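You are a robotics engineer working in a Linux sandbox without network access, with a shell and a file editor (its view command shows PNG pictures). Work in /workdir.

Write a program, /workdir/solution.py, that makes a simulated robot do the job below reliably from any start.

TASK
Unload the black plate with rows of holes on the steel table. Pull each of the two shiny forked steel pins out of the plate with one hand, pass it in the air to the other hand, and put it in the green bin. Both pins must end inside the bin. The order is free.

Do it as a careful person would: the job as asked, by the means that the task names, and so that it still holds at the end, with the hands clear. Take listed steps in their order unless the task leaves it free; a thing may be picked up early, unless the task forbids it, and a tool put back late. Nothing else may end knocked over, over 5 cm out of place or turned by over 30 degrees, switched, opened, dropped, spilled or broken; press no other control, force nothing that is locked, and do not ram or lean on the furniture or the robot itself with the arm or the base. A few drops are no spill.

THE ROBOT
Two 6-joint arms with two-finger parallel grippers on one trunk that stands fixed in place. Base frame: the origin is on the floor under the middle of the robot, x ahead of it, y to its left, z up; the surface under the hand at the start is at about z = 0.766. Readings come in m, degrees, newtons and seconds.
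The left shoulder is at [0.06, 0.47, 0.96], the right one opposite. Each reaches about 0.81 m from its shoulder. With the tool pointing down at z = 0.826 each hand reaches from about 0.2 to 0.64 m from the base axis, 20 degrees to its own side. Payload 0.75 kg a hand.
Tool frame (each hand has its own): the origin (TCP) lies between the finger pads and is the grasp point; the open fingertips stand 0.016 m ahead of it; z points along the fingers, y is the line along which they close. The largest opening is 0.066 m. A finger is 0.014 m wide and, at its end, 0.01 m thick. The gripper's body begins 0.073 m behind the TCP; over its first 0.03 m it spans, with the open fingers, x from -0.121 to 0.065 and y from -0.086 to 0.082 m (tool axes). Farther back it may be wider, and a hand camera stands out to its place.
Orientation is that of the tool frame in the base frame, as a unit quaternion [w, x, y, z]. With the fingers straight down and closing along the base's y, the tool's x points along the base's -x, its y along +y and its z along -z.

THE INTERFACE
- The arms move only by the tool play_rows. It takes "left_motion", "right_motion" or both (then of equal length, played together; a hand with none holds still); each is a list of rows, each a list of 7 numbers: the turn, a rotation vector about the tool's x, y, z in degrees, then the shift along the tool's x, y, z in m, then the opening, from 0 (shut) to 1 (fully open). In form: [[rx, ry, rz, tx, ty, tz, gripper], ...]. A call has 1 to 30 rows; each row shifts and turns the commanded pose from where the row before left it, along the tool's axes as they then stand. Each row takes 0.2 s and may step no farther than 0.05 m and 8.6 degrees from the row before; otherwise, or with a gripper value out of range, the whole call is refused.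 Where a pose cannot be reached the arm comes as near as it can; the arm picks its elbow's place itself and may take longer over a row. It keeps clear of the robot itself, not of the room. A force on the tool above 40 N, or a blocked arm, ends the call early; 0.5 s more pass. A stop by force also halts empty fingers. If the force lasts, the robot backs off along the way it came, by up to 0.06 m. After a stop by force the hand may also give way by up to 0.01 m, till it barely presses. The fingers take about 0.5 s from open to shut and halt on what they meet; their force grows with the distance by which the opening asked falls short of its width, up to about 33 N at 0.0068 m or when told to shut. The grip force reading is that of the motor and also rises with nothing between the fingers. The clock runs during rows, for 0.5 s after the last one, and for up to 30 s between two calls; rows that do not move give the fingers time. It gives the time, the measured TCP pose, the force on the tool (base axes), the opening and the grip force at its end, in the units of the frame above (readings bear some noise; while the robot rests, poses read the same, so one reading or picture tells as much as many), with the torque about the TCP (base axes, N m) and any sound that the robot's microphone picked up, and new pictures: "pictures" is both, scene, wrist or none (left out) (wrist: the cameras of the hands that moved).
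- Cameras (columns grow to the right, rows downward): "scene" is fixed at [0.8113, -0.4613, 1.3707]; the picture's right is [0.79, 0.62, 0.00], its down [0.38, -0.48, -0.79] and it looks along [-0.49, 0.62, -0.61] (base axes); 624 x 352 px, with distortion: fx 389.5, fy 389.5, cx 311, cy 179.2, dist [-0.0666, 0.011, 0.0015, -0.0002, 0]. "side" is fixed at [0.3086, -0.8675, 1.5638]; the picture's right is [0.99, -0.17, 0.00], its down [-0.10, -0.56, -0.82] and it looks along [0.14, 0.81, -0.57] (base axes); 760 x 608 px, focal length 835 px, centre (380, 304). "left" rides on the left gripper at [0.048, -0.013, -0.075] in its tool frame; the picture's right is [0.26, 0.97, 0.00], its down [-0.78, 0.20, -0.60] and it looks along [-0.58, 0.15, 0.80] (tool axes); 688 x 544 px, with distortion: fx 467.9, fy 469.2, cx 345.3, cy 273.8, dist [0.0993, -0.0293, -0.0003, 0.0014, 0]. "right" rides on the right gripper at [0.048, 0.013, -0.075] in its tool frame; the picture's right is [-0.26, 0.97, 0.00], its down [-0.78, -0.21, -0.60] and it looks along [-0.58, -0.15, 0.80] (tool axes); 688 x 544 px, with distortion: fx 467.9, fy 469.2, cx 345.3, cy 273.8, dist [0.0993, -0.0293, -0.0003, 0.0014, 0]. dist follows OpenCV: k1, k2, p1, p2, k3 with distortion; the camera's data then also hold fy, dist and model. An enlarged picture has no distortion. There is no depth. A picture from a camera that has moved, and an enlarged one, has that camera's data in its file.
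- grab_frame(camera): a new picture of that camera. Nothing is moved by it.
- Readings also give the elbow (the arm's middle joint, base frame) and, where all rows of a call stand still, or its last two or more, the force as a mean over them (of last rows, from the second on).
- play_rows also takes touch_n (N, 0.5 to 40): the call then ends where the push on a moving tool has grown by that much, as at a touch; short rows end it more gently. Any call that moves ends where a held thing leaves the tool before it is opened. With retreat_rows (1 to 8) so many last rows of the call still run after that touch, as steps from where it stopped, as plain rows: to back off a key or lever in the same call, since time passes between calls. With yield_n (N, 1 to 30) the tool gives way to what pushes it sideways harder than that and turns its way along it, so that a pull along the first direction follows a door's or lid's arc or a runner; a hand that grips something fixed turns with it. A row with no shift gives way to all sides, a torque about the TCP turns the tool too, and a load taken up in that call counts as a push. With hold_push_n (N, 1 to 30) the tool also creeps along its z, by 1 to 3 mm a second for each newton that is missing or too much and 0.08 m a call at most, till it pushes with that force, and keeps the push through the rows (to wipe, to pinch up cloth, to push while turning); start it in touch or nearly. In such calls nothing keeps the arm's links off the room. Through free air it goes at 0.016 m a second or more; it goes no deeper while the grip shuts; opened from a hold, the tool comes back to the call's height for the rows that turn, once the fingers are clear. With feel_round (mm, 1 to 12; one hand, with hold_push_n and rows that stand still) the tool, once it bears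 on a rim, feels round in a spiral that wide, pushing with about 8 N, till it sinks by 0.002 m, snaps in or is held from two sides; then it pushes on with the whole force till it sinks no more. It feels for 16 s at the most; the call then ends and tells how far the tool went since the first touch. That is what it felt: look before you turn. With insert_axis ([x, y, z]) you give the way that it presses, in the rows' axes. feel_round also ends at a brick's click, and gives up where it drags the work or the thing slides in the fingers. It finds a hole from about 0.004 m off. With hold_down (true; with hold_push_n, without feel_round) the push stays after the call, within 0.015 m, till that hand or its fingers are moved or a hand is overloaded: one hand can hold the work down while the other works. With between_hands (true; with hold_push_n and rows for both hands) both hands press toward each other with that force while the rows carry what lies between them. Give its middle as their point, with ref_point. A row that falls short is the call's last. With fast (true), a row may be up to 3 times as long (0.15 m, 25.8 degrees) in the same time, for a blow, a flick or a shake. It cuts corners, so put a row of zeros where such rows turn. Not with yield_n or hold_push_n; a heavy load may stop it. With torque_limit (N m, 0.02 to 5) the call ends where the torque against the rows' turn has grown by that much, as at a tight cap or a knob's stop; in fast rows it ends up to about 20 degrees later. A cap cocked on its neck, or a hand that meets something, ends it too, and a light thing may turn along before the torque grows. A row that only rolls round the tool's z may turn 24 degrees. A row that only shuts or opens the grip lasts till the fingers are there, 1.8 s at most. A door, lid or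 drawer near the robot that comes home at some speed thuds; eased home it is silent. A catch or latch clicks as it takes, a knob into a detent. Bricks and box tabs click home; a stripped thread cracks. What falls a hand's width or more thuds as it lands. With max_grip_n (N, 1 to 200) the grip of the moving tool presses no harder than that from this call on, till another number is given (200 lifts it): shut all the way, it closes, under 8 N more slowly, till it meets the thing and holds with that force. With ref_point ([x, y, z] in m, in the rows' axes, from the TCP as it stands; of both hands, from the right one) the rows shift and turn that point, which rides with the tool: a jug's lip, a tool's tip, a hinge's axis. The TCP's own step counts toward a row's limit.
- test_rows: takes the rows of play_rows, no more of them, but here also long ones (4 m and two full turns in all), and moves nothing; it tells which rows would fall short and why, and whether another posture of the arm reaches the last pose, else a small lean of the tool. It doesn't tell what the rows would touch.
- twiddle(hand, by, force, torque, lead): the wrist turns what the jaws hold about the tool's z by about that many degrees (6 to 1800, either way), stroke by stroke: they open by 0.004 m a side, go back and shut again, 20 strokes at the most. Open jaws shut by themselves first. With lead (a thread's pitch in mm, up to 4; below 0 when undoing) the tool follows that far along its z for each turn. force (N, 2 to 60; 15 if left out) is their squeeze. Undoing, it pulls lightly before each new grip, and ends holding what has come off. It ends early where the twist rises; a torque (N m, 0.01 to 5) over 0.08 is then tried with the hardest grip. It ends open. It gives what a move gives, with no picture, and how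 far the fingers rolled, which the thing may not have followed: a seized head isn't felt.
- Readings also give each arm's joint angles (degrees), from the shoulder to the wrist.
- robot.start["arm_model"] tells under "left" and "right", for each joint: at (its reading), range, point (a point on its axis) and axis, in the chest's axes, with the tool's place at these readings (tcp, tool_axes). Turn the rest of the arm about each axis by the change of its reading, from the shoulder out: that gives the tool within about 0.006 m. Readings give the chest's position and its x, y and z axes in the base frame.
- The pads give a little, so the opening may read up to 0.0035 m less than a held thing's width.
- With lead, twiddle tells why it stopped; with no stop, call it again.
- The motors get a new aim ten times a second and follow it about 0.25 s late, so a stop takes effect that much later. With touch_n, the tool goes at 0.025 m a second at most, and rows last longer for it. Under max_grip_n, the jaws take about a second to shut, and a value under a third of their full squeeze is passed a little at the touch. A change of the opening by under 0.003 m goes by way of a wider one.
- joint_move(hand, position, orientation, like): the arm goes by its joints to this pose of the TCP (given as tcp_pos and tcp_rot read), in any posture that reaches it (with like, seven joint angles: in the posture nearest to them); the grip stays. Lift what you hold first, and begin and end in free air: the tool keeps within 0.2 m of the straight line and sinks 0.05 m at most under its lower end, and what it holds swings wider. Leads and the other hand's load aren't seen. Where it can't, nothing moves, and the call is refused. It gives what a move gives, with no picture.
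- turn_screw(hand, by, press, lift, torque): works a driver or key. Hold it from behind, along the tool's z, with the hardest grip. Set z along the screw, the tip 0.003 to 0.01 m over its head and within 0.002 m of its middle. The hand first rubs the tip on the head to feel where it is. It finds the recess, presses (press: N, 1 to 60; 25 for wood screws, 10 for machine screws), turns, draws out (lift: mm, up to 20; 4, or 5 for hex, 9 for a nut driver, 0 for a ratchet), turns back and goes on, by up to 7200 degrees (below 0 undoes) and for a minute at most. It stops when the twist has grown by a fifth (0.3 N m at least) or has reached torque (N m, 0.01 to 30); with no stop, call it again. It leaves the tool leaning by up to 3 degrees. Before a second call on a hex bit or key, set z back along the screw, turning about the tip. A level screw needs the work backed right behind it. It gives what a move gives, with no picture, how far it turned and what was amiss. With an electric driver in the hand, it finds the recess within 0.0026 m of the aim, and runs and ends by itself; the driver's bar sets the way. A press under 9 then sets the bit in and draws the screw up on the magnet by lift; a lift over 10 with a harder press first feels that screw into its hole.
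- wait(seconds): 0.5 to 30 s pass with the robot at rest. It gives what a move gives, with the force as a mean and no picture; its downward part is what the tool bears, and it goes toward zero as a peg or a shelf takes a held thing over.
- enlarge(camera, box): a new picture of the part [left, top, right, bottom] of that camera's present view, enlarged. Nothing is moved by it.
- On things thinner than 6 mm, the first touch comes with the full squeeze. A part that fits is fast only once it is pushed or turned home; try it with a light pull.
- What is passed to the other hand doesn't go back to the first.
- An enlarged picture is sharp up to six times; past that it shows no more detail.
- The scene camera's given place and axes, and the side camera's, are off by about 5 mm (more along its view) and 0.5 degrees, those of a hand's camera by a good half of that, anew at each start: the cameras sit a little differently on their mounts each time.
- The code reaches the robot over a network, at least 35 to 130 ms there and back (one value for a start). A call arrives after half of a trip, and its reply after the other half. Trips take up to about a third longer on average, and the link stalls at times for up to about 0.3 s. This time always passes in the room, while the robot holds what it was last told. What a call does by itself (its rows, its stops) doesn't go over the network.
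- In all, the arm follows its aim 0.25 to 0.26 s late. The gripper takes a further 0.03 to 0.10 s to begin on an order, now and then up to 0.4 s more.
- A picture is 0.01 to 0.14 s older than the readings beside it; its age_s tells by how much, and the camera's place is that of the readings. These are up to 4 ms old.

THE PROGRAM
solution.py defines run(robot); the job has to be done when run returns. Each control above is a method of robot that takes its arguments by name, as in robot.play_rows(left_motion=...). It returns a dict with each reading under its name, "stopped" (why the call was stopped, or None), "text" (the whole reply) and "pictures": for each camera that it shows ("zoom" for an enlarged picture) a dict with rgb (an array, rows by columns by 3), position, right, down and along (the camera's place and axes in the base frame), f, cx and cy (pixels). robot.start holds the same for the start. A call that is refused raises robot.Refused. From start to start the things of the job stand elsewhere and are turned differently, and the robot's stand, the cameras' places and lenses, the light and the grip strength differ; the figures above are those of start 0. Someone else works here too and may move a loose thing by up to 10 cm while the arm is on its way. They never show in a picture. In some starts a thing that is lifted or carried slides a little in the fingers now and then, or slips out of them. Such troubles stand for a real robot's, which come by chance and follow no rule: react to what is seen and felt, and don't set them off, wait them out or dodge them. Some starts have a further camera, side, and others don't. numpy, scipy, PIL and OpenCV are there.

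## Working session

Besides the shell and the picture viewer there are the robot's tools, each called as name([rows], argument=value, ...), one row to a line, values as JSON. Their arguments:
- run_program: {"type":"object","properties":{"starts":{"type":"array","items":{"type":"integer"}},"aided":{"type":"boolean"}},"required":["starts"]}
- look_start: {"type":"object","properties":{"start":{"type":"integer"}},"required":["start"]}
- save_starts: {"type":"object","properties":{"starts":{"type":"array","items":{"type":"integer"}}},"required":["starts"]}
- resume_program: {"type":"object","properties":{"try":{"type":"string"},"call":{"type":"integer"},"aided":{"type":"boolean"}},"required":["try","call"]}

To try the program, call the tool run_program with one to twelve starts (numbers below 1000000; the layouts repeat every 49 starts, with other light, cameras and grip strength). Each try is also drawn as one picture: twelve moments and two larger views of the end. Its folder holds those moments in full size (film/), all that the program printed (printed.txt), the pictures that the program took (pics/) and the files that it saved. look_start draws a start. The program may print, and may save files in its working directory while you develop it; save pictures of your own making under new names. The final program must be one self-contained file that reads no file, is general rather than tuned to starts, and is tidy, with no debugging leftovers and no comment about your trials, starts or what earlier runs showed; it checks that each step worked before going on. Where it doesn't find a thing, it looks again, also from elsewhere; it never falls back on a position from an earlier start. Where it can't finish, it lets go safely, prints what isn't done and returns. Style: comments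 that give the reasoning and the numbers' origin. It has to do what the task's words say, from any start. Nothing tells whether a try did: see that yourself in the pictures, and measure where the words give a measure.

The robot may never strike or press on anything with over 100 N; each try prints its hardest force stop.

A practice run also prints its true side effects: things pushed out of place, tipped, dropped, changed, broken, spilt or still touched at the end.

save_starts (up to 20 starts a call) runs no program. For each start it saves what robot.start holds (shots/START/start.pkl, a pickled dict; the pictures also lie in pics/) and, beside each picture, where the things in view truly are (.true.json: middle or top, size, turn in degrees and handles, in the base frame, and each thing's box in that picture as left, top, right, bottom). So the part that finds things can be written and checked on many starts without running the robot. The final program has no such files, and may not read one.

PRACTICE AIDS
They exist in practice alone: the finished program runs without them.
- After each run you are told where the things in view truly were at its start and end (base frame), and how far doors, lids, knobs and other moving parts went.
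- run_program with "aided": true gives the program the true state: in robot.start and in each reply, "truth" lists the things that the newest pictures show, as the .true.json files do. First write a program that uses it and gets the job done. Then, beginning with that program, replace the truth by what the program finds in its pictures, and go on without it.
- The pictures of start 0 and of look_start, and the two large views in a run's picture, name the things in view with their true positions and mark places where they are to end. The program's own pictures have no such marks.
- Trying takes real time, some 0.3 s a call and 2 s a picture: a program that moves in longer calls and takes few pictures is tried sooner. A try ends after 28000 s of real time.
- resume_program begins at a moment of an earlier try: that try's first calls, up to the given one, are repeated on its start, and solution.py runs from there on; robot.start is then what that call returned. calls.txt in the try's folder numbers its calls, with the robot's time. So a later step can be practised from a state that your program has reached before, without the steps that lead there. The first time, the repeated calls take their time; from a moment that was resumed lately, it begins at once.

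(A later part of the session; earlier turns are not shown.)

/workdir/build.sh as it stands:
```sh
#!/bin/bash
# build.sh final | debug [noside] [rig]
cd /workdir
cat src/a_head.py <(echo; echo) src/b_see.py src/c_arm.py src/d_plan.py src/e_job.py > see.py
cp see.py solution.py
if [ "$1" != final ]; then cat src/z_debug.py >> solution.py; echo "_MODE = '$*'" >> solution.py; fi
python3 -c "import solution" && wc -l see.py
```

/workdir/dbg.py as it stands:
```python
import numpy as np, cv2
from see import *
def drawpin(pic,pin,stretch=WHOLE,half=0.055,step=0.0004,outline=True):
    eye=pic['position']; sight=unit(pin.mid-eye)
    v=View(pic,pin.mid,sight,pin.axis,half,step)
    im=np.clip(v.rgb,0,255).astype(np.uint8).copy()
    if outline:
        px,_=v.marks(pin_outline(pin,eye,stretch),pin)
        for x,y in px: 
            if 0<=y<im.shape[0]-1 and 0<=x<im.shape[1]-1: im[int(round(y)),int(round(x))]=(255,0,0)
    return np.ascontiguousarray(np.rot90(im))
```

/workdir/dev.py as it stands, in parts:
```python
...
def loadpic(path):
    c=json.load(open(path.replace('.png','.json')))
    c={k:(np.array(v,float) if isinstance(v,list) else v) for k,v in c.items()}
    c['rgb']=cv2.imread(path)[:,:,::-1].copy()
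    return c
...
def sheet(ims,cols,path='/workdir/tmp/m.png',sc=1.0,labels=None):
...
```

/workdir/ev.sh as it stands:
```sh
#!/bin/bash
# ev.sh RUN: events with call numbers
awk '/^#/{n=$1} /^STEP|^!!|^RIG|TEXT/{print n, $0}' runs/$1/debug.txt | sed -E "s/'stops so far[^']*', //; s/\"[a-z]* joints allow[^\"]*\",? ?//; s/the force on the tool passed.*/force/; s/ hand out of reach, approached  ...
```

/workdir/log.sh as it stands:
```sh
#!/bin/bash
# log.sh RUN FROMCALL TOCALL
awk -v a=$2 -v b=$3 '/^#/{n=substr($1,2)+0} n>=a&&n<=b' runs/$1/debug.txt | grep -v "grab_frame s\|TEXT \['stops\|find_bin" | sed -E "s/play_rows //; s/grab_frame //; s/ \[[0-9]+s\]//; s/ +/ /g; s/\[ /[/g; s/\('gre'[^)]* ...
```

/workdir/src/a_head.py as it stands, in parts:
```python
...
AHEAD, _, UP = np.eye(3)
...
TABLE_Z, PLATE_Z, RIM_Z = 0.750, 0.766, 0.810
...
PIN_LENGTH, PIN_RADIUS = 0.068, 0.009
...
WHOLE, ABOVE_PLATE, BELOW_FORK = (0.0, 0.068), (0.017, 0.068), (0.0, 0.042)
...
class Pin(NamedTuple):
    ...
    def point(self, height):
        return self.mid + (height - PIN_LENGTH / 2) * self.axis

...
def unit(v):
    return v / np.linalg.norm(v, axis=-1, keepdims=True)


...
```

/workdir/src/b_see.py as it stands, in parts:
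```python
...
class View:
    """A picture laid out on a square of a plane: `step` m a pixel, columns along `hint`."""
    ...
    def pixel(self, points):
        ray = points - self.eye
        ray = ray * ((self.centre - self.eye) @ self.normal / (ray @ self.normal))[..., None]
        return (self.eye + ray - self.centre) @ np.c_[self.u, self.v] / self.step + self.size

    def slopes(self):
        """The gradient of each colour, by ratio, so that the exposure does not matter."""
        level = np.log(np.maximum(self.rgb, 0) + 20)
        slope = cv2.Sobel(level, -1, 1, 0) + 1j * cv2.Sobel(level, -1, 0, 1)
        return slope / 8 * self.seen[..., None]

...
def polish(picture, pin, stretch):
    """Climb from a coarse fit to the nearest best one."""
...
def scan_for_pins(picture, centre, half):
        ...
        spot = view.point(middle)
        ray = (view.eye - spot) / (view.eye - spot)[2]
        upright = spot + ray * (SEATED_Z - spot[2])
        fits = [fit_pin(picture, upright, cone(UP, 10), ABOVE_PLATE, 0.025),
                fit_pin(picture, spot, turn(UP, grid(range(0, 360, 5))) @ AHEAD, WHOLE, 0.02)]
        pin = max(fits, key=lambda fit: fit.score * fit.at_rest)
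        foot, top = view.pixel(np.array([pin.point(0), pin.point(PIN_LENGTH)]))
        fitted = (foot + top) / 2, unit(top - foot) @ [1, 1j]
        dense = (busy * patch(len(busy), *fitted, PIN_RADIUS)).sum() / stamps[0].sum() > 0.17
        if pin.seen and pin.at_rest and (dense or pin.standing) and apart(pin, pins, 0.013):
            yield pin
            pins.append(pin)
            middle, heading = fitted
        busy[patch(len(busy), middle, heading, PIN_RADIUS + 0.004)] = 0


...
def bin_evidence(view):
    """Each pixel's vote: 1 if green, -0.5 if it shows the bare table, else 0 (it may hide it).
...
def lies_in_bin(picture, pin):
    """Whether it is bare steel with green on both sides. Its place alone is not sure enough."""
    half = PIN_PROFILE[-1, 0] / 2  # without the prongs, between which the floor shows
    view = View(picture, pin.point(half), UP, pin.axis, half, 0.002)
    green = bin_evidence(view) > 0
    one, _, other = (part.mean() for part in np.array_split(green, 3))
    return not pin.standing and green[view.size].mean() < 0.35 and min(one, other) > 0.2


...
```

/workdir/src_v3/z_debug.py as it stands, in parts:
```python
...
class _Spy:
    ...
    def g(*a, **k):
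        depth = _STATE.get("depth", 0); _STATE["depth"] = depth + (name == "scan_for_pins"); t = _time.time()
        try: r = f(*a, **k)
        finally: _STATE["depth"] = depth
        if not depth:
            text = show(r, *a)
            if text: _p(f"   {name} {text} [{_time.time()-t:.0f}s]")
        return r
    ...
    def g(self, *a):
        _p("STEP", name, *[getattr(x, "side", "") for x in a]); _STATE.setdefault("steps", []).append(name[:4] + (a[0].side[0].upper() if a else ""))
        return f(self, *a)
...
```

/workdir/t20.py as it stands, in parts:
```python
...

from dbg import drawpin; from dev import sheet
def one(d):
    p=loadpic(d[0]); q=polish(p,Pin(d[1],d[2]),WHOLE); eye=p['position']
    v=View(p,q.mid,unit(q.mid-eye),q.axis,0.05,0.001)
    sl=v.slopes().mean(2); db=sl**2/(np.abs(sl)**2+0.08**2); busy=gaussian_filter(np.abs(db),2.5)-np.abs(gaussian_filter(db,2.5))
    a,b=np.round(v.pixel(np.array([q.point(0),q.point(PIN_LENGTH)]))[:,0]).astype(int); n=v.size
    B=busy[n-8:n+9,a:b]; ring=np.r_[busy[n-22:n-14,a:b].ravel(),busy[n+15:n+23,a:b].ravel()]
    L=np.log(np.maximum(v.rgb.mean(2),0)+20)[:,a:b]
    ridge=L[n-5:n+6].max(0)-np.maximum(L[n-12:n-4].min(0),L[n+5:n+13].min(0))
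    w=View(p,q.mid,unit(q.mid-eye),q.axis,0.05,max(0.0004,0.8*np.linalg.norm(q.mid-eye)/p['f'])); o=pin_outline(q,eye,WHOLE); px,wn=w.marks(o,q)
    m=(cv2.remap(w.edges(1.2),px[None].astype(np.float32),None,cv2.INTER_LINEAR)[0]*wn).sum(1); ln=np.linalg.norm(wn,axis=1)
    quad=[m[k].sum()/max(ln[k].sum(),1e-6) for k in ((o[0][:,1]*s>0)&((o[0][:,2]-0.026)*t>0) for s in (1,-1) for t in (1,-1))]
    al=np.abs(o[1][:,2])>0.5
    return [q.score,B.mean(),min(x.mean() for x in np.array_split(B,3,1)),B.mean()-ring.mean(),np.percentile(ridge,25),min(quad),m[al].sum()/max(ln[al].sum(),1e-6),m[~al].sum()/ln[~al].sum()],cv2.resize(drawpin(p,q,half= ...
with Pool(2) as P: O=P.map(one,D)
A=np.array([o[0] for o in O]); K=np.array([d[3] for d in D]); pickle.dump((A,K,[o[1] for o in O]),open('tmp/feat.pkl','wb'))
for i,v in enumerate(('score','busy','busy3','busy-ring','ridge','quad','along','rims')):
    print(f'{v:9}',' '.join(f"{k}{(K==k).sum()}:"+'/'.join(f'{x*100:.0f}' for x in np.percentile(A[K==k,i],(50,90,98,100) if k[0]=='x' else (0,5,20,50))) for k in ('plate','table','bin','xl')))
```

```bash
cd /workdir && python3 - <<'E'
s=open('t20.py').read(); a=s.index('from dbg import')
open('t21.py','w').write(s[:a]+'''
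def one(d):
    p=loadpic(d[0]); q=polish(p,Pin(d[1],d[2]),WHOLE)
    view=View(p,np.r_[q.mid[:2],PLATE_Z],UP,AHEAD,0.09,0.001)
    sl=view.slopes().mean(2); db=sl**2/(np.abs(sl)**2+0.08**2); busy=gaussian_filter(np.abs(db),2.5)-np.abs(gaussian_filter(db,2.5))
    def patch(size, middle, heading, width):
        rows, columns = np.indices((size, size))
        own = (columns - middle[0] + 1j * (rows - middle[1])) / heading * view.step
        return (np.abs(own.real) < PIN_LENGTH / 2) & (np.abs(own.imag) < width)
    foot, top = view.pixel(np.array([q.point(0), q.point(PIN_LENGTH)]))
    return q.score,(busy*patch(len(busy),(foot+top)/2,unit(top-foot)@[1,1j],PIN_RADIUS)).sum()/patch(71,(35,35),1,PIN_RADIUS).sum(), lies_in_bin(p,q)
with Pool(2) as P: A=np.array(P.map(one,D))
K=np.array([d[3] for d in D])
for i,v in enumerate(('score','busy')):
    print(f'{v:9}',' '.join(f"{k}{(K==k).sum()}:"+'/'.join(f'{x*100:.0f}' for x in np.percentile(A[K==k,i],(50,90,98,100) if k[0]=='x' else (0,5,20,50))) for k in ('plate','table','bin','xl')))
for b in (.15,.16,.17,.18,.19,.2):
    f=(A[:,0]>.25)&(A[:,1]>b); print(b,[f"{k} {f[K==k].mean():.2f}" for k in ('plate','table','bin','xl')])
f=(A[:,0]>.25)&(A[:,1]>.17); print('in bin',[f"{k} {A[(K==k)&f,2].mean():.2f}" for k in ('plate','table','bin','xl')])
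''')
E
time python3 t21.py
```

```text
score     plate54:26/27/34/42 table35:25/26/32/47 bin60:25/26/32/37 xl89:28/34/39/40
busy      plate54:13/19/23/25 table35:6/10/22/26 bin60:9/15/22/27 xl89:6/13/23/27
0.15 ['plate 0.96', 'table 0.91', 'bin 0.92', 'xl 0.04']
0.16 ['plate 0.96', 'table 0.91', 'bin 0.92', 'xl 0.03']
0.17 ['plate 0.94', 'table 0.91', 'bin 0.87', 'xl 0.03']
0.18 ['plate 0.94', 'table 0.91', 'bin 0.87', 'xl 0.03']
0.19 ['plate 0.94', 'table 0.91', 'bin 0.87', 'xl 0.03']
0.2 ['plate 0.94', 'table 0.89', 'bin 0.87', 'xl 0.03']
in bin ['plate 0.00', 'table 0.00', 'bin 0.67', 'xl 0.33']
real	0m27.786s
user	0m49.733s
sys	0m3.317s
```

```bash
cd /workdir && sed -i 's/stamps\[0\].sum() > 0.17/stamps[0].sum() > 0.16/' src/b_see.py && cat >> t21.py <<'E'
from dbg import drawpin; from dev import sheet
ims=[];lab=[]
for i in np.where((K=='bin')&f&(A[:,2]==0))[0][:16]:
    d=D[i]; p=loadpic(d[0]); q=polish(p,Pin(d[1],d[2]),WHOLE); ims.append(cv2.resize(drawpin(p,q,half=0.05),(130,130)))
    view = View(p, q.point(.027), UP, q.axis, .027, 0.002); g=bin_evidence(view)>0; t=[x.mean() for x in np.array_split(g,3)]
    lab.append(f'{g[view.size].mean()*100:.0f} {min(t[0],t[2])*100:.0f}')
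sheet(ims,8,labels=lab)
E
python3 t21.py >/dev/null
```

```text
(no output)
```

View /workdir/tmp/m.png

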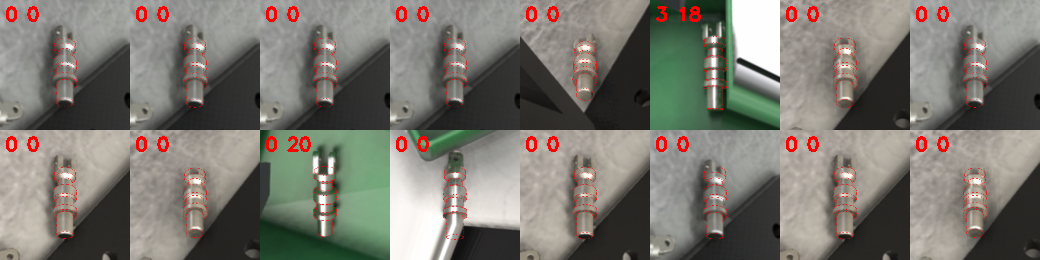

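```bash
cd /workdir && sed -i 's/< 0.35 and min(one, other) > 0.2/< 0.35 and min(one, other) > 0.1/' src/b_see.py && ./build.sh debug rig && awk 'length>100{print FILENAME": "FNR}' src/[a-e]*.py; python3 -m pyflakes see.py 2>&1 | head
```

```text
1138 see.py
python3.13: No module named pyflakes
```

run_program(starts=[1,4,12,20], aided=true)

```text
start 1: the program ran to its end; ended at 343 s after 137 calls; force stops 0; side effects: none; picture: runs/016_start1/film.png
truly, at the start (base frame, m): burred steel pin middle [0.555, 0.005, 0.784], turned -80.0 degrees; green parts bin middle [0.388, 0.145, 0.78], turned 0.0 degrees; burred steel pin middle [0.555, -0.18, 0.784], turned -65.0 degrees
truly, at the end (base frame, m): burred steel pin middle [0.365, 0.092, 0.774], turned 76.0 degrees; green parts bin middle [0.388, 0.145, 0.78], turned 0.0 degrees; burred steel pin middle [0.365, 0.108, 0.763], turned -123.0 degrees; cream regulator knob middle [0.23, 0.461, 0.785], turned to 135.0 degrees (shut 0.0, open 270.0); black air knob middle [0.241, 0.518, 0.783], turned to 0.0 degrees (shut 0.0, open 90.0); blue bench buffer middle [0.538, 0.5, 0.94], slid to 0.0 (shut 0.0, open 0.018)
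truly, parts that move: cream regulator knob turns from 0 (shut) to 270 (open) degrees: 135 at the start, 135 to 135 on the way, 135 at the end; black air knob turns from 0 (shut) to 90 (open) degrees: 0 at the start, 0 to 0 on the way, 0 at the end; blue bench buffer slides from 0 (shut) to 18 (open) mm: 0 at the start, 0 to 0 on the way, 0 at the end; buffer switch turns from 0 (shut) to 45 (open) degrees: 0 at the start, 0 to 0 on the way, 0 at the end; buffer wheel spindle turns from 0 (shut) to 360 (open) degrees: -0 at the start, -0 to -0 on the way, -0 at the end; tablet side key slides from 0 (shut) to 2 (open) mm: -0 at the start, -0 to -0 on the way, -0 at the end
Setback: the left hand missed the pin or lost it.
Setback: the right hand missed the pin or lost it.
Both pins lie in the bin.
calls 137 t 342.7 trac pickR pass put_ !Dropped trac pickL put_ trac trac pickR !Dropped trac pickR pass put_ trac

start 4: the program ran to its end; ended at 889 s after 230 calls; force stops 0; side effects: none; picture: runs/016_start4/film.png
truly, at the start (base frame, m): burred steel pin middle [0.555, 0.005, 0.784], turned -80.0 degrees; green parts bin middle [0.326, 0.199, 0.78], turned 179.0 degrees; burred steel pin middle [0.555, -0.18, 0.784], turned -65.0 degrees; bolt middle [0.477, 0.18, 0.759], turned -90.0 degrees; blue bench buffer middle [0.538, 0.5, 0.94], slid to 0.0 (shut 0.0, open 0.018); cream regulator knob middle [0.23, 0.461, 0.785], turned to 135.0 degrees (shut 0.0, open 270.0)
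truly, at the end (base frame, m): burred steel pin middle [0.331, 0.211, 0.763], turned -126.0 degrees; green parts bin middle [0.326, 0.199, 0.78], turned 179.0 degrees; burred steel pin middle [0.405, 0.099, 0.759], turned 80.0 degrees; cream regulator knob middle [0.23, 0.461, 0.785], turned to 135.0 degrees (shut 0.0, open 270.0); bolt middle [0.477, 0.18, 0.759], turned -90.0 degrees; blue bench buffer middle [0.538, 0.5, 0.94], slid to 0.0 (shut 0.0, open 0.018)
truly, parts that move: blue bench buffer slides from 0 (shut) to 18 (open) mm: 0 at the start, 0 to 0 on the way, 0 at the end; cream regulator knob turns from 0 (shut) to 270 (open) degrees: 135 at the start, 135 to 135 on the way, 135 at the end; buffer wheel spindle turns from 0 (shut) to 360 (open) degrees: -0 at the start, -0 to -0 on the way, -0 at the end; buffer switch turns from 0 (shut) to 45 (open) degrees: 0 at the start, 0 to 0 on the way, 0 at the end
Setback: the left hand missed the pin or lost it.
Setback: the pin was seen neither in the bin nor within reach.
Setback: the right hand missed the pin or lost it.
Setback: the right hand missed the pin or lost it.
Not done: 1 of the two pins did not arrive in the bin.
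calls 230 t 888.9 trac pickR pass put_ !Dropped trac !Lost trac pickR !Dropped trac pickR lay_R trac pickR !Dropped trac pickR pass put_ trac

start 12: the program ran to its end; ended at 816 s after 219 calls; force stops 4, the hardest at 40 N; side effects: pin is still touched; pin went back to the first hand; picture: runs/016_start12/film.png
truly, at the start (base frame, m): burred steel pin middle [0.555, 0.005, 0.784], turned -80.0 degrees; green parts bin middle [0.467, 0.176, 0.78], turned 133.0 degrees; burred steel pin middle [0.555, -0.18, 0.784], turned -65.0 degrees; bolt middle [0.61, 0.18, 0.759], turned -90.0 degrees; cream regulator knob middle [0.23, 0.461, 0.785], turned to 135.0 degrees (shut 0.0, open 270.0); blue bench buffer middle [0.538, 0.5, 0.94], slid to 0.0 (shut 0.0, open 0.018); black air knob middle [0.241, 0.518, 0.783], turned to 0.0 degrees (shut 0.0, open 90.0)
truly, at the end (base frame, m): burred steel pin middle [0.553, 0.009, 0.784], turned -76.0 degrees; green parts bin middle [0.467, 0.176, 0.78], turned 133.0 degrees; burred steel pin middle [0.548, -0.104, 0.806], turned -156.0 degrees; bolt middle [0.61, 0.18, 0.759], turned -90.0 degrees; cream regulator knob middle [0.23, 0.461, 0.785], turned to 135.0 degrees (shut 0.0, open 270.0); black air knob middle [0.241, 0.518, 0.783], turned to 0.0 degrees (shut 0.0, open 90.0); blue bench buffer middle [0.538, 0.5, 0.94], slid to 0.0 (shut 0.0, open 0.018); grey control tablet middle [0.869, -0.336, 0.803], turned -124.0 degrees
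truly, parts that move: cream regulator knob turns from 0 (shut) to 270 (open) degrees: 135 at the start, 135 to 135 on the way, 135 at the end; blue bench buffer slides from 0 (shut) to 18 (open) mm: 0 at the start, 0 to 0 on the way, 0 at the end; black air knob turns from 0 (shut) to 90 (open) degrees: 0 at the start, 0 to 0 on the way, 0 at the end; buffer switch turns from 0 (shut) to 45 (open) degrees: 0 at the start, 0 to 0 on the way, 0 at the end; buffer wheel spindle turns from 0 (shut) to 360 (open) degrees: -0 at the start, -0 to -0 on the way, -0 at the end
Setback: the left hand missed the pin or lost it.
Setback: the left hand did not get round the pin.
Setback: the left arm was stopped.
Setback: the left hand did not get round the pin.
Setback: the pin was seen neither in the bin nor within reach.
Setback: the right arm fell short.
Setback: the right arm fell short.
Setback: the right arm fell short.
Setback: the right arm fell short.
Setback: the right arm fell short.
Setback: the right arm fell short.
Setback: the right arm fell short.
Setback: the right arm fell short.
Setback: the right arm fell short.
Stopped: the right arm fell short.
Not done: 2 of the two pins did not arrive in the bin.
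calls 219 t 816.4 trac pickR pass put_ !Dropped trac pickL !Blocked !Blocked !Failed trac pickL !Blocked !Blocked trac pickL !Blocked !Failed trac !Lost trac pickR !Blocked !Blocked !Blocked !Blocked !Blocked !Blocked !Blocked !Blocked !Blocked !Blocked

start 20: the program ran to its end; ended at 732 s after 259 calls; force stops 0; side effects: none; picture: runs/016_start20/film.png
truly, at the start (base frame, m): burred steel pin middle [0.555, 0.055, 0.784], turned -80.0 degrees; green parts bin middle [0.367, 0.27, 0.78], turned 174.0 degrees; burred steel pin middle [0.555, -0.13, 0.784], turned -65.0 degrees; bolt middle [0.55, 0.295, 0.759], turned -90.0 degrees
truly, at the end (base frame, m): burred steel pin middle [0.345, 0.245, 0.763], turned -58.0 degrees; green parts bin middle [0.367, 0.27, 0.78], turned 174.0 degrees; burred steel pin middle [0.385, 0.215, 0.763], turned -16.0 degrees; cream regulator knob middle [0.229, 0.511, 0.785], turned to 135.0 degrees (shut 0.0, open 270.0); bolt middle [0.55, 0.295, 0.759], turned -90.0 degrees; black air knob middle [0.241, 0.568, 0.783], turned to 0.0 degrees (shut 0.0, open 90.0)
truly, parts that move: cream regulator knob turns from 0 (shut) to 270 (open) degrees: 135 at the start, 135 to 135 on the way, 135 at the end; black air knob turns from 0 (shut) to 90 (open) degrees: 0 at the start, 0 to 0 on the way, 0 at the end; blue bench buffer slides from 0 (shut) to 18 (open) mm: 0 at the start, 0 to 0 on the way, 0 at the end; buffer wheel spindle turns from 0 (shut) to 360 (open) degrees: -0 at the start, -0 to -0 on the way, -0 at the end; buffer switch turns from 0 (shut) to 45 (open) degrees: 0 at the start, 0 to 0 on the way, 0 at the end
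Setback: the right hand missed the pin or lost it.
Setback: the right hand missed the pin or lost it.
Setback: the left hand did not get round the pin.
Setback: the right hand missed the pin or lost it.
Both pins lie in the bin.
calls 259 t 732.1 trac pickR pass !Dropped trac pickR lay_R trac pickR pass put_ trac trac pickR !Dropped trac pickL !Failed trac pickL lay_L trac pickR !Dropped trac pickR pass put_ trac
```

```bash
cd /workdir && ./ev.sh 016_start12 | cut -c1-1500; echo; ./log.sh 016_start12 186 203 170 | grep -v "^ gp left\|TEXT"
```

```text
#15 track_down;#17 pick_up right ;#27 pass_over;#43 put_in_bin;#46 TEXT ['heard: thud'];#47 RIG drop left [ 0.381 -0. 0.886 45.882 0.092 -0.077];#47 Dropped the left hand missed the pin or lost it;#48 track_down;#68 pick_up left ;#79 TEXT ['stopped in row 5 (left hand): force;#80 Blocked the left arm fell short;#84 TEXT ['stopped in row 6 (left hand): force;#85 Blocked the left arm fell short;#86 Failed the left hand did not get round the pin;#87 track_down;#94 pick_up left ;#103 TEXT ['stopped in row 6 (left hand): force;#103 Blocked the left arm was stopped;#105 TEXT ['stopped in row 1 (left hand): force;#105 Blocked the left arm was stopped;#107 track_down;#114 pick_up left ;#129 TEXT ['stops so far: 4, the hardest at 40 N'];#130 Blocked the left arm fell short;#131 Failed the left hand did not get round the pin;#132 track_down;#176 Lost the pin was seen neither in the bin nor within reach;#176 track_down;#184 pick_up right ;#198 RIG drop right [ 0.549 -0.08 0.794 6.303 -0.604 -59.953];#200 TEXT ['stops so far: 4, the hardest at 40 N'];#201 Blocked the right arm fell short;#202 TEXT ['stops so far: 4, the hardest at 40 N'];#203 Blocked the right arm fell short;#204 TEXT ['stops so far: 4, the hardest at 40 N'];#205 Blocked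 the right arm fell short;#206 TEXT ['stops so far: 4, the hardest at 40 N'];#207 Blocked the right arm fell short;#208 TEXT ['stops so far: 4, the hardest at 40 N'];#209 Blocked the right arm fell short;#210 TEXT ['stops so far: 4, the hardest at 40 N'];

#186 r [.538 -.141 .927] gap .043 F [23 16 4] q [34 44 48 0 79 -60] 
#187 r [.542 -.129 .889] gap .043 F [3 0 6] q [35 46 52 0 72 -60] 
#188 right [([.553, .009, .784], -76.0, 10), ([.557, -.093, .775], 16.0, 90)]
 fit_pin .57 [.558 -.094 .767] ax [-.24 .971 -.024] moved [1 7 2]
#189 r [.545 -.095 .819] gap .043 F [-23 -18 3] q [38 58 43 0 70 -60] 
#190 right [([.553, .009, .784], -76.0, 10), ([.557, -.093, .775], 16.0, 90)]
 fit_pin .54 [.562 -.092 .767] ax [-.247 .969 .005] moved [4 2 0]
#191 r [.555 -.076 .796] gap .043 F [-27 -22 1] q [38 68 28 0 75 -60] 
#192 right [([.553, .009, .784], -76.0, 10), ([.557, -.093, .775], 16.0, 90)]
 fit_pin .46 [.563 -.091 .769] ax [-.249 .969 -.013] moved [1 1 2]
#193 r [.556 -.075 .788] gap .0433 F [-2 -1 8] q [38 69 26 0 75 -60] 
#194 joint_move r [.556 -.075 .788] gap .0432 F [-4 -4 9] q [38 69 26 0 75 -60] 
#195 r [.554 -.075 .786] gap .0158 F [4 4 8] q [38 69 26 0 76 -60] 
 note_held right [.018 . .016] [-.996 . .086]
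#196 r [.548 -.081 .791] gap .0158 F [-1 -1 -8] q [38 71 21 0 82 -60] 
#197 r [.548 -.082 .791] gap .0299 F [-3 -2 1] q [38 71 22 0 82 -60] 
#198 r [.549 -.08 .794] gap .0156 F [-1 -1 1] q [38 72 20 1 82 -60] 
RIG drop right [.549 -.08 .794 6.303 -.604 -59.953]
#199 r [.548 -.08 .794] gap .0156 F [-1 0 2] q [38 72 20 1 82 -60] 
#200 r [.553 -.077 .847] gap .0156 F [-6 -6 2] q [38 70 14 0 88 -60] 
#201 joint_move r [.545 -.084 .808] gap .0156 F [11 10 -7] q [38 72 16 0 87 -60] 
!! raise Blocked the right arm fell short
#202 r [.549 -.081 .843] gap .0156 F [-8 -6 0] q [38 70 14 0 89 -60] 
#203 joint_move r [.544 -.085 .819] gap .0156 F [6 4 -2] q [38 72 14 0 90 -60] 
!! raise Blocked the right arm fell short
```

```bash
cd /workdir && ./log.sh 016_start12 64 106 150 | grep -v "TEXT" | sed -E 's/\(\[.555, -.18, .784\][^)]*\),? ?//' | awk '!/^ gp/ || !seen[substr($0,1,30)]++' | head -75
```

```text
#64 left [([.555, .005, .784], -80.0, 0), ([.566, -.091, .775], -167.0, 91)]
 scan at [.5 -.12 .766] []
 saw .37 [.557 -.091 .782] [-.3 1. -.1] 
 gp left [.542 -.069 .804 50. 5. 20. ] gap .052 worth .06 miss [115 -51 -101]
 gp left [.543 -.056 .804 45. 10. 20. ] gap .051 worth .07 miss [116 -38 -102]
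 gp left [.541 -.081 .801 60. . 15. ] gap .053 worth .00 miss [114 -63 -105]
#65 l [.475 .003 .92 ] gap .0662 F [-22 24 -4] q [48 46 47 0 67 0] 
#66 left [([.555, .005, .784], -80.0, 0), ([.566, -.091, .775], -167.0, 91)]
 fit_pin .38 [.558 -.094 .79 ] ax [-.247 .968 -.052] moved [0 -3 8]
STEP pick_up left 
 gp left [.54 -.061 .813 45. 5. 20. ] gap .050 worth .16 miss [66 -64 -107]
#69 l [.476 .003 .92 ] gap .05 F [-6 6 1] q [48 46 47 0 67 0] 
#70 l [.481 .041 .882] gap .05 F [16 -15 -5] q [43 32 89 24 17 -45] 
#71 l [.495 .02 .86 ] gap .05 F [-12 11 4] q [44 38 84 27 15 -48] 
#72 left [([.555, .005, .784], -80.0, 0), ([.566, -.091, .775], -167.0, 91)]
 fit_pin .41 [.578 -.073 .79 ] ax [-.284 .957 -.064] moved [20 21 0]
#73 l [.545 -.02 .826] gap .05 F [-21 18 5] q [44 53 61 17 22 -38] 
#74 left [([.555, .005, .784], -80.0, 0), ([.566, -.091, .775], -167.0, 91)]
 fit_pin .44 [.575 -.079 .788] ax [-.261 .962 -.077] moved [-3 -6 -2]
#75 l [.562 -.044 .81 ] gap .05 F [-24 23 4] q [44 62 46 13 27 -33] 
#76 left [([.555, .005, .784], -80.0, 0), ([.566, -.091, .775], -167.0, 91)]
 fit_pin .50 [.573 -.081 .787] ax [-.252 .964 -.079] moved [-3 -2 -1]
#77 l [.537 -.026 .802] gap .05 F [16 -16 -7] q [44 56 60 17 21 -38] 
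#78 left [([.551, .009, .784], -81.0, 12), ([.566, -.091, .775], -167.0, 91)]
 fit_pin .37 [.595 -.095 .776] ax [-.373 .914 .16 ] moved [23 -14 -11]
#79 l [.573 -.059 .817] gap .0499 F [-12 11 1] q [44 68 33 11 34 -31] stopped in row 5 (left hand): 
#80 joint_move l [.571 -.058 .812] gap .0499 F [-10 11 6] q [44 68 34 12 34 -31] 
!! raise Blocked the left arm fell short
#81 left [([.551, .008, .784], -80.0, 11), ([.566, -.091, .775], -167.0, 91)]
 fit_pin .45 [.573 -.078 .78 ] ax [-.455 .817 .353] moved [-23 17 4]
#82 l [.53 -.029 .8 ] gap .0494 F [23 -25 -5] q [45 56 61 18 20 -38] 
#83 left [([.554, .009, .784], -79.0, 10), ([.566, -.091, .775], -167.0, 91)]
 fit_pin .69 [.607 -.096 .772] ax [-.645 .729 .23 ] moved [34 -18 -9]
#84 l [.573 -.058 .812] gap .0503 F [4 -4 0] q [44 68 34 11 33 -31] stopped in row 6 (left hand): 
#85 joint_move l [.572 -.057 .81 ] gap .0503 F [-23 22 6] q [44 68 34 11 34 -31] 
!! raise Blocked the left arm fell short
#86 left [([.559, .001, .784], -77.0, 12), ([.566, -.091, .775], -167.0, 91)]
 fit_pin .41 [.61 -.122 .764] ax [-.508 .778 .371] moved [3 -26 -8]
!! raise Failed the left hand did not get round the pin
#87 l [.49 .021 .824] gap .0503 F [17 -14 -8] q [44 42 84 27 14 -48] 
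STEP track_down
#88 l [.474 .003 .892] gap .0503 F [-20 25 -4] q [48 48 49 0 64 0] 
#89 l [.474 .002 .892] gap .0658 F [-20 22 -3] q [48 48 49 0 64 0] 
#90 left [([.553, .009, .784], -76.0, 10), ([.566, -.091, .775], -167.0, 91)]
 scan at [.558 -.094 .766] []
 saw .37 [.56 -.091 .788] [-.3 1. -.1] 
 gp left [.544 -.073 .809 50. . 10. ] gap .052 worth .04 miss [69 -75 -83]
 gp left [.545 -.057 .811 45. 10. -155. ] gap .041 worth .08 miss [71 -59 -82]
 gp left [.543 -.082 .807 60. . 15. ] gap .053 worth .04 miss [69 -84 -86]
#91 l [.474 .002 .905] gap .0658 F [-7 6 -2] q [48 48 46 0 68 0] 
#92 left [([.553, .009, .784], -76.0, 10), ([.566, -.091, .775], -167.0, 91)]
 fit_pin .37 [.559 -.093 .788] ax [-.245 .968 -.058] moved [-1 -2 1]
STEP pick_up left 
 gp left [.544 -.058 .811 45. 10. -155. ] gap .041 worth .08 miss [71 -61 -94]
#95 l [.474 .003 .908] gap .0412 F [-19 20 -6] q [48 48 46 0 68 0] 
 route 2 to [.507 -.013 .957 45. 10. -155. ]
#96 l [.503 -.013 .947] gap .0412 F [-19 17 -1] q [44 37 67 22 34 134] 
#97 l [.51 -.02 .889] gap .0412 F [-18 17 3] q [44 44 66 26 29 129] 
#98 left [([.553, .009, .784], -76.0, 10), ([.566, -.091, .775], -167.0, 91)]
 fit_pin .45 [.575 -.088 .791] ax [-.263 .964 -.038] moved [16 5 3]
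#99 l [.551 -.045 .841] gap .0412 F [-26 22 3] q [43 59 46 23 34 132] 
#100 left [([.553, .009, .784], -76.0, 10), ([.566, -.091, .775], -167.0, 91)]
 fit_pin .53 [.575 -.089 .789] ax [-.243 .967 -.076] moved [0 -1 -3]
#101 l [.561 -.053 .811] gap .0412 F [-28 24 5] q [43 66 38 22 35 134] 
#102 left [([.553, .009, .784], -76.0, 10), ([.566, -.091, .775], -167.0, 91)]
 fit_pin .49 [.575 -.088 .787] ax [-.23 .968 -.104] moved [0 1 -1]
#103 l [.566 -.057 .812] gap .0412 F [17 -14 0] q [43 68 33 21 36 135] stopped in row 6 (left hand): 
!! raise Blocked the left arm was stopped
#104 joint_move l [.565 -.057 .809] gap .0412 F [4 -4 5] q [43 69 34 21 36 135] 
#105 l [.564 -.055 .807] gap .0035 F [-21 19 1] q [43 68 34 20 37 135] stopped in row 1 (left hand): 
!! raise Blocked the left arm was stopped
#106 l [.564 -.054 .802] gap .0396 F [-17 14 0] q [43 68 35 21 36 135] 
```

```bash
cd /workdir && ./ev.sh 016_start4 | cut -c1-900; ./ev.sh 016_start20 | cut -c1-1100
```

```text
#15 track_down;#17 pick_up right ;#27 pass_over;#39 put_in_bin;#42 TEXT ['heard: thud'];#43 RIG drop left [ 0.392 -0.023 0.867 63.922 -0.042 -1.129];#43 Dropped the left hand missed the pin or lost it;#44 track_down;#105 Lost the pin was seen neither in the bin nor within reach;#105 track_down;#109 pick_up right ;#121 RIG drop right [ 0.55 0.004 0.85 42.439 -0.146 -0.71 ];#121 Dropped the right hand missed the pin or lost it;#123 track_down;#130 pick_up right ;#143 lay_down right;#149 track_down;#162 pick_up right ;#175 TEXT ['stopped in row 8 (right hand): the held thing left the tool; the commanded pose is now the measured one'];#175 Dropped the right hand missed the pin or lost it;#177 track_down;#190 pick_up right ;#203 pass_over;#215 put_in_bin;#226 track_down;
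#13 track_down;#15 pick_up right ;#25 pass_over;#27 TEXT ['heard: thud'];#28 RIG drop right [ 0.431 -0.055 0.926 41.672 -0.029 1.211];#28 Dropped the right hand missed the pin or lost it;#29 track_down;#36 pick_up right ;#49 lay_down right;#55 track_down;#62 pick_up right ;#75 pass_over;#87 put_in_bin;#98 track_down;#101 track_down;#105 pick_up right ;#117 RIG drop right [ 0.557 0.048 0.858 41.362 -0.053 5.331];#117 Dropped the right hand missed the pin or lost it;#119 track_down;#138 pick_up left ;#154 Failed the left hand did not get round the pin;#155 track_down;#164 pick_up left ;#177 lay_down left;#184 track_down;#191 pick_up right ;#208 TEXT ['stopped in row 9 (right hand): the held thing left the tool; the commanded pose is now the measured one'];#208 Dropped the right hand missed the pin or lost it;#210 track_down;#217 pick_up right ;#230 pass_over;#244 put_in_bin;#255 track_down;
```

```bash
cd /workdir && f(){ ./log.sh $1 $2 $3 150 | grep -v "TEXT" | sed -E 's/\(\[[^]]*\.763\][^)]*\),? ?//' ; }; f 016_start4 162 176;  f 016_start20 191 209; f 016_start20 138 154
```

```text
STEP pick_up right 
 gp right [.392 -.06 .804 . . . ] gap .040 worth 1.00 miss [57 69 -133]
#163 r [.337 -.128 .937] gap .0401 F [1 0 3] q [51 19 88 0 74 0] 
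#164 r [.362 -.097 .95 ] gap .0401 F [-12 -16 -4] q [51 27 73 0 81 0] 
#165 r [.371 -.086 .896] gap .0401 F [3 3 5] q [51 32 75 0 74 0] 
#166 right [([.385, -.078, .775], 141.0, 88), ([.405, .099, .759], 80.0, 91)]
 fit_pin .60 [.382 -.073 .77 ] ax [.615 .788 .031] moved [1 1 -6]
#167 r [.383 -.072 .82 ] gap .0401 F [-11 -13 3] q [51 42 73 0 67 0] 
#168 right [([.385, -.078, .775], 141.0, 88), ([.405, .099, .759], 80.0, 91)]
 fit_pin .60 [.382 -.074 .769] ax [.612 .789 .055] moved [0 -1 -1]
#169 r [.394 -.06 .797] gap .0401 F [-12 -16 2] q [51 47 68 0 67 0] 
#170 right [([.385, -.078, .775], 141.0, 88), ([.405, .099, .759], 80.0, 91)]
 fit_pin .50 [.381 -.075 .77 ] ax [.615 .787 .048] moved [-1 -1 1]
#171 r [.395 -.058 .781] gap .0401 F [-5 -6 8] q [51 49 68 0 65 0] 
#172 joint_move r [.395 -.058 .781] gap .0396 F [-2 -1 8] q [51 49 68 0 65 0] 
#173 r [.396 -.059 .781] gap .0158 F [-1 -2 9] q [51 49 68 0 65 0] 
 note_held right [.022 . .012] [-.998 . -.062]
#174 r [.388 -.068 .79 ] gap .0158 F [2 1 -9] q [51 48 67 0 69 0] 
#175 r [.392 -.062 .867] gap .0 F [3 4 4] q [51 43 62 0 79 0] stopped in row 8 (right hand): the held thing left the tool; the commanded pose is now t
!! raise Dropped the right hand missed the pin or lost it
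#176 r [.392 -.062 .867] gap .04 F [-4 -5 -2] q [51 43 62 0 79 0] 
STEP pick_up right 
 gp right [.381 -.08 .812 . . 165. ] gap .040 worth .93 miss [36 40 -130]
#192 r [.345 -.119 .943] gap .0401 F [-3 -2 0] q [51 22 83 0 77 0] 
#193 r [.399 -.041 .953] gap .0401 F [-19 -25 -7] q [52 44 43 0 94 165] 
#194 r [.392 -.051 .879] gap .0401 F [15 20 -1] q [52 44 58 0 82 165] 
#195 right [([.393, -.066, .775], 160.0, 91), ]
 fit_pin .51 [.386 -.061 .777] ax [-.388 -.92 -.044] moved [-2 3 -8]
#196 r [.383 -.069 .834] gap .0401 F [16 20 -3] q [51 42 70 0 71 165] 
#197 right [([.393, -.066, .775], 160.0, 91), ]
 fit_pin .50 [.388 -.063 .776] ax [-.403 -.915 -.03 ] moved [2 -3 0]
#198 r [.383 -.079 .813] gap .0401 F [9 12 1] q [50 42 74 0 66 165] 
#199 right [([.393, -.066, .775], 160.0, 91), ]
 fit_pin .43 [.389 -.065 .776] ax [-.402 -.915 .006] moved [1 -1 0]
#200 r [.385 -.075 .825] gap .0401 F [-6 -9 -4] q [50 42 72 0 69 165] 
#201 right [([.393, -.066, .775], 160.0, 91), ]
 fit_pin .46 [.389 -.064 .777] ax [-.405 -.914 -.015] moved [-1 1 0]
#202 r [.382 -.08 .807] gap .0401 F [8 10 1] q [50 42 76 0 64 165] 
#203 right [([.393, -.066, .775], 160.0, 91), ]
 fit_pin .44 [.39 -.065 .777] ax [-.405 -.914 -.011] moved [1 -1 0]
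#204 r [.383 -.078 .784] gap .0403 F [4 3 14] q [50 44 76 0 60 165] 
#205 joint_move r [.383 -.078 .784] gap .0399 F [-1 -2 10] q [50 44 76 0 60 165] 
#206 r [.379 -.076 .784] gap .0162 F [-2 0 10] q [51 44 76 0 61 164] 
 note_held right [.015 . .007] [-1. . .025]
#207 r [.376 -.086 .798] gap .0147 F [-3 -3 -8] q [50 43 76 0 65 165] 
#208 r [.379 -.083 .875] gap .0002 F [8 10 3] q [50 37 70 0 76 165] stopped in row 9 (right hand): the held thing left the tool; the commanded pose is
!! raise Dropped the right hand missed the pin or lost it
#209 r [.379 -.083 .875] gap .04 F [1 2 2] q [50 37 70 0 76 165] 
STEP pick_up left 
 gp left [.535 .157 .784 15. -40. -60. ] gap .050 worth .55 miss [98 31 -133]
#139 l [.438 .125 .917] gap .0509 F [0 1 2] q [53 37 67 -30 83 16] 
#140 l [.445 .089 .883] gap .0509 F [1 -2 6] q [59 41 73 -45 71 97] 
#141 l [.463 .105 .835] gap .0509 F [-9 13 3] q [56 46 72 -46 68 101] 
#142 left [([.546, .161, .759], -59.0, 91), ]
 fit_pin .50 [.544 .157 .761] ax [.834 .488 -.256] moved [-8 -14 0]
#143 l [.506 .126 .798] gap .0509 F [-12 15 4] q [51 53 65 -47 67 101] 
#144 left [([.546, .161, .759], -59.0, 91), ]
 fit_pin .60 [.53 .147 .763] ax [.748 .553 -.367] moved [-14 -10 2]
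#145 l [.514 .132 .785] gap .0509 F [-13 16 5] q [50 55 64 -47 66 101] 
#146 left [([.546, .161, .759], -59.0, 91), ]
 fit_pin .62 [.547 .16 .755] ax [.756 .575 -.313] moved [17 13 -8]
#147 l [.512 .133 .785] gap .0509 F [8 -8 -2] q [50 55 64 -47 67 101] 
#148 left [([.546, .161, .759], -59.0, 91), ]
 fit_pin .70 [.55 .163 .754] ax [.748 .596 -.292] moved [3 2 -1]
#149 l [.533 .149 .778] gap .0509 F [-13 17 5] q [48 58 61 -47 67 101] 
#150 left [([.546, .161, .759], -59.0, 91), ]
 fit_pin .62 [.536 .152 .758] ax [.733 .595 -.331] moved [-13 -11 4]
#151 l [.498 .128 .776] gap .0509 F [13 -15 -9] q [52 55 66 -47 66 102] 
#152 left [([.546, .161, .759], -59.0, 91), ]
 fit_pin .65 [.549 .16 .756] ax [.797 .55 -.251] moved [13 9 -2]
#153 l [.534 .147 .781] gap .0509 F [-15 16 4] q [48 57 61 -47 67 101] 
#154 left [([.546, .161, .759], -59.0, 91), ]
 fit_pin .62 [.54 .155 .758] ax [.751 .613 -.245] moved [-9 -5 2]
!! raise Failed the left hand did not get round the pin
```

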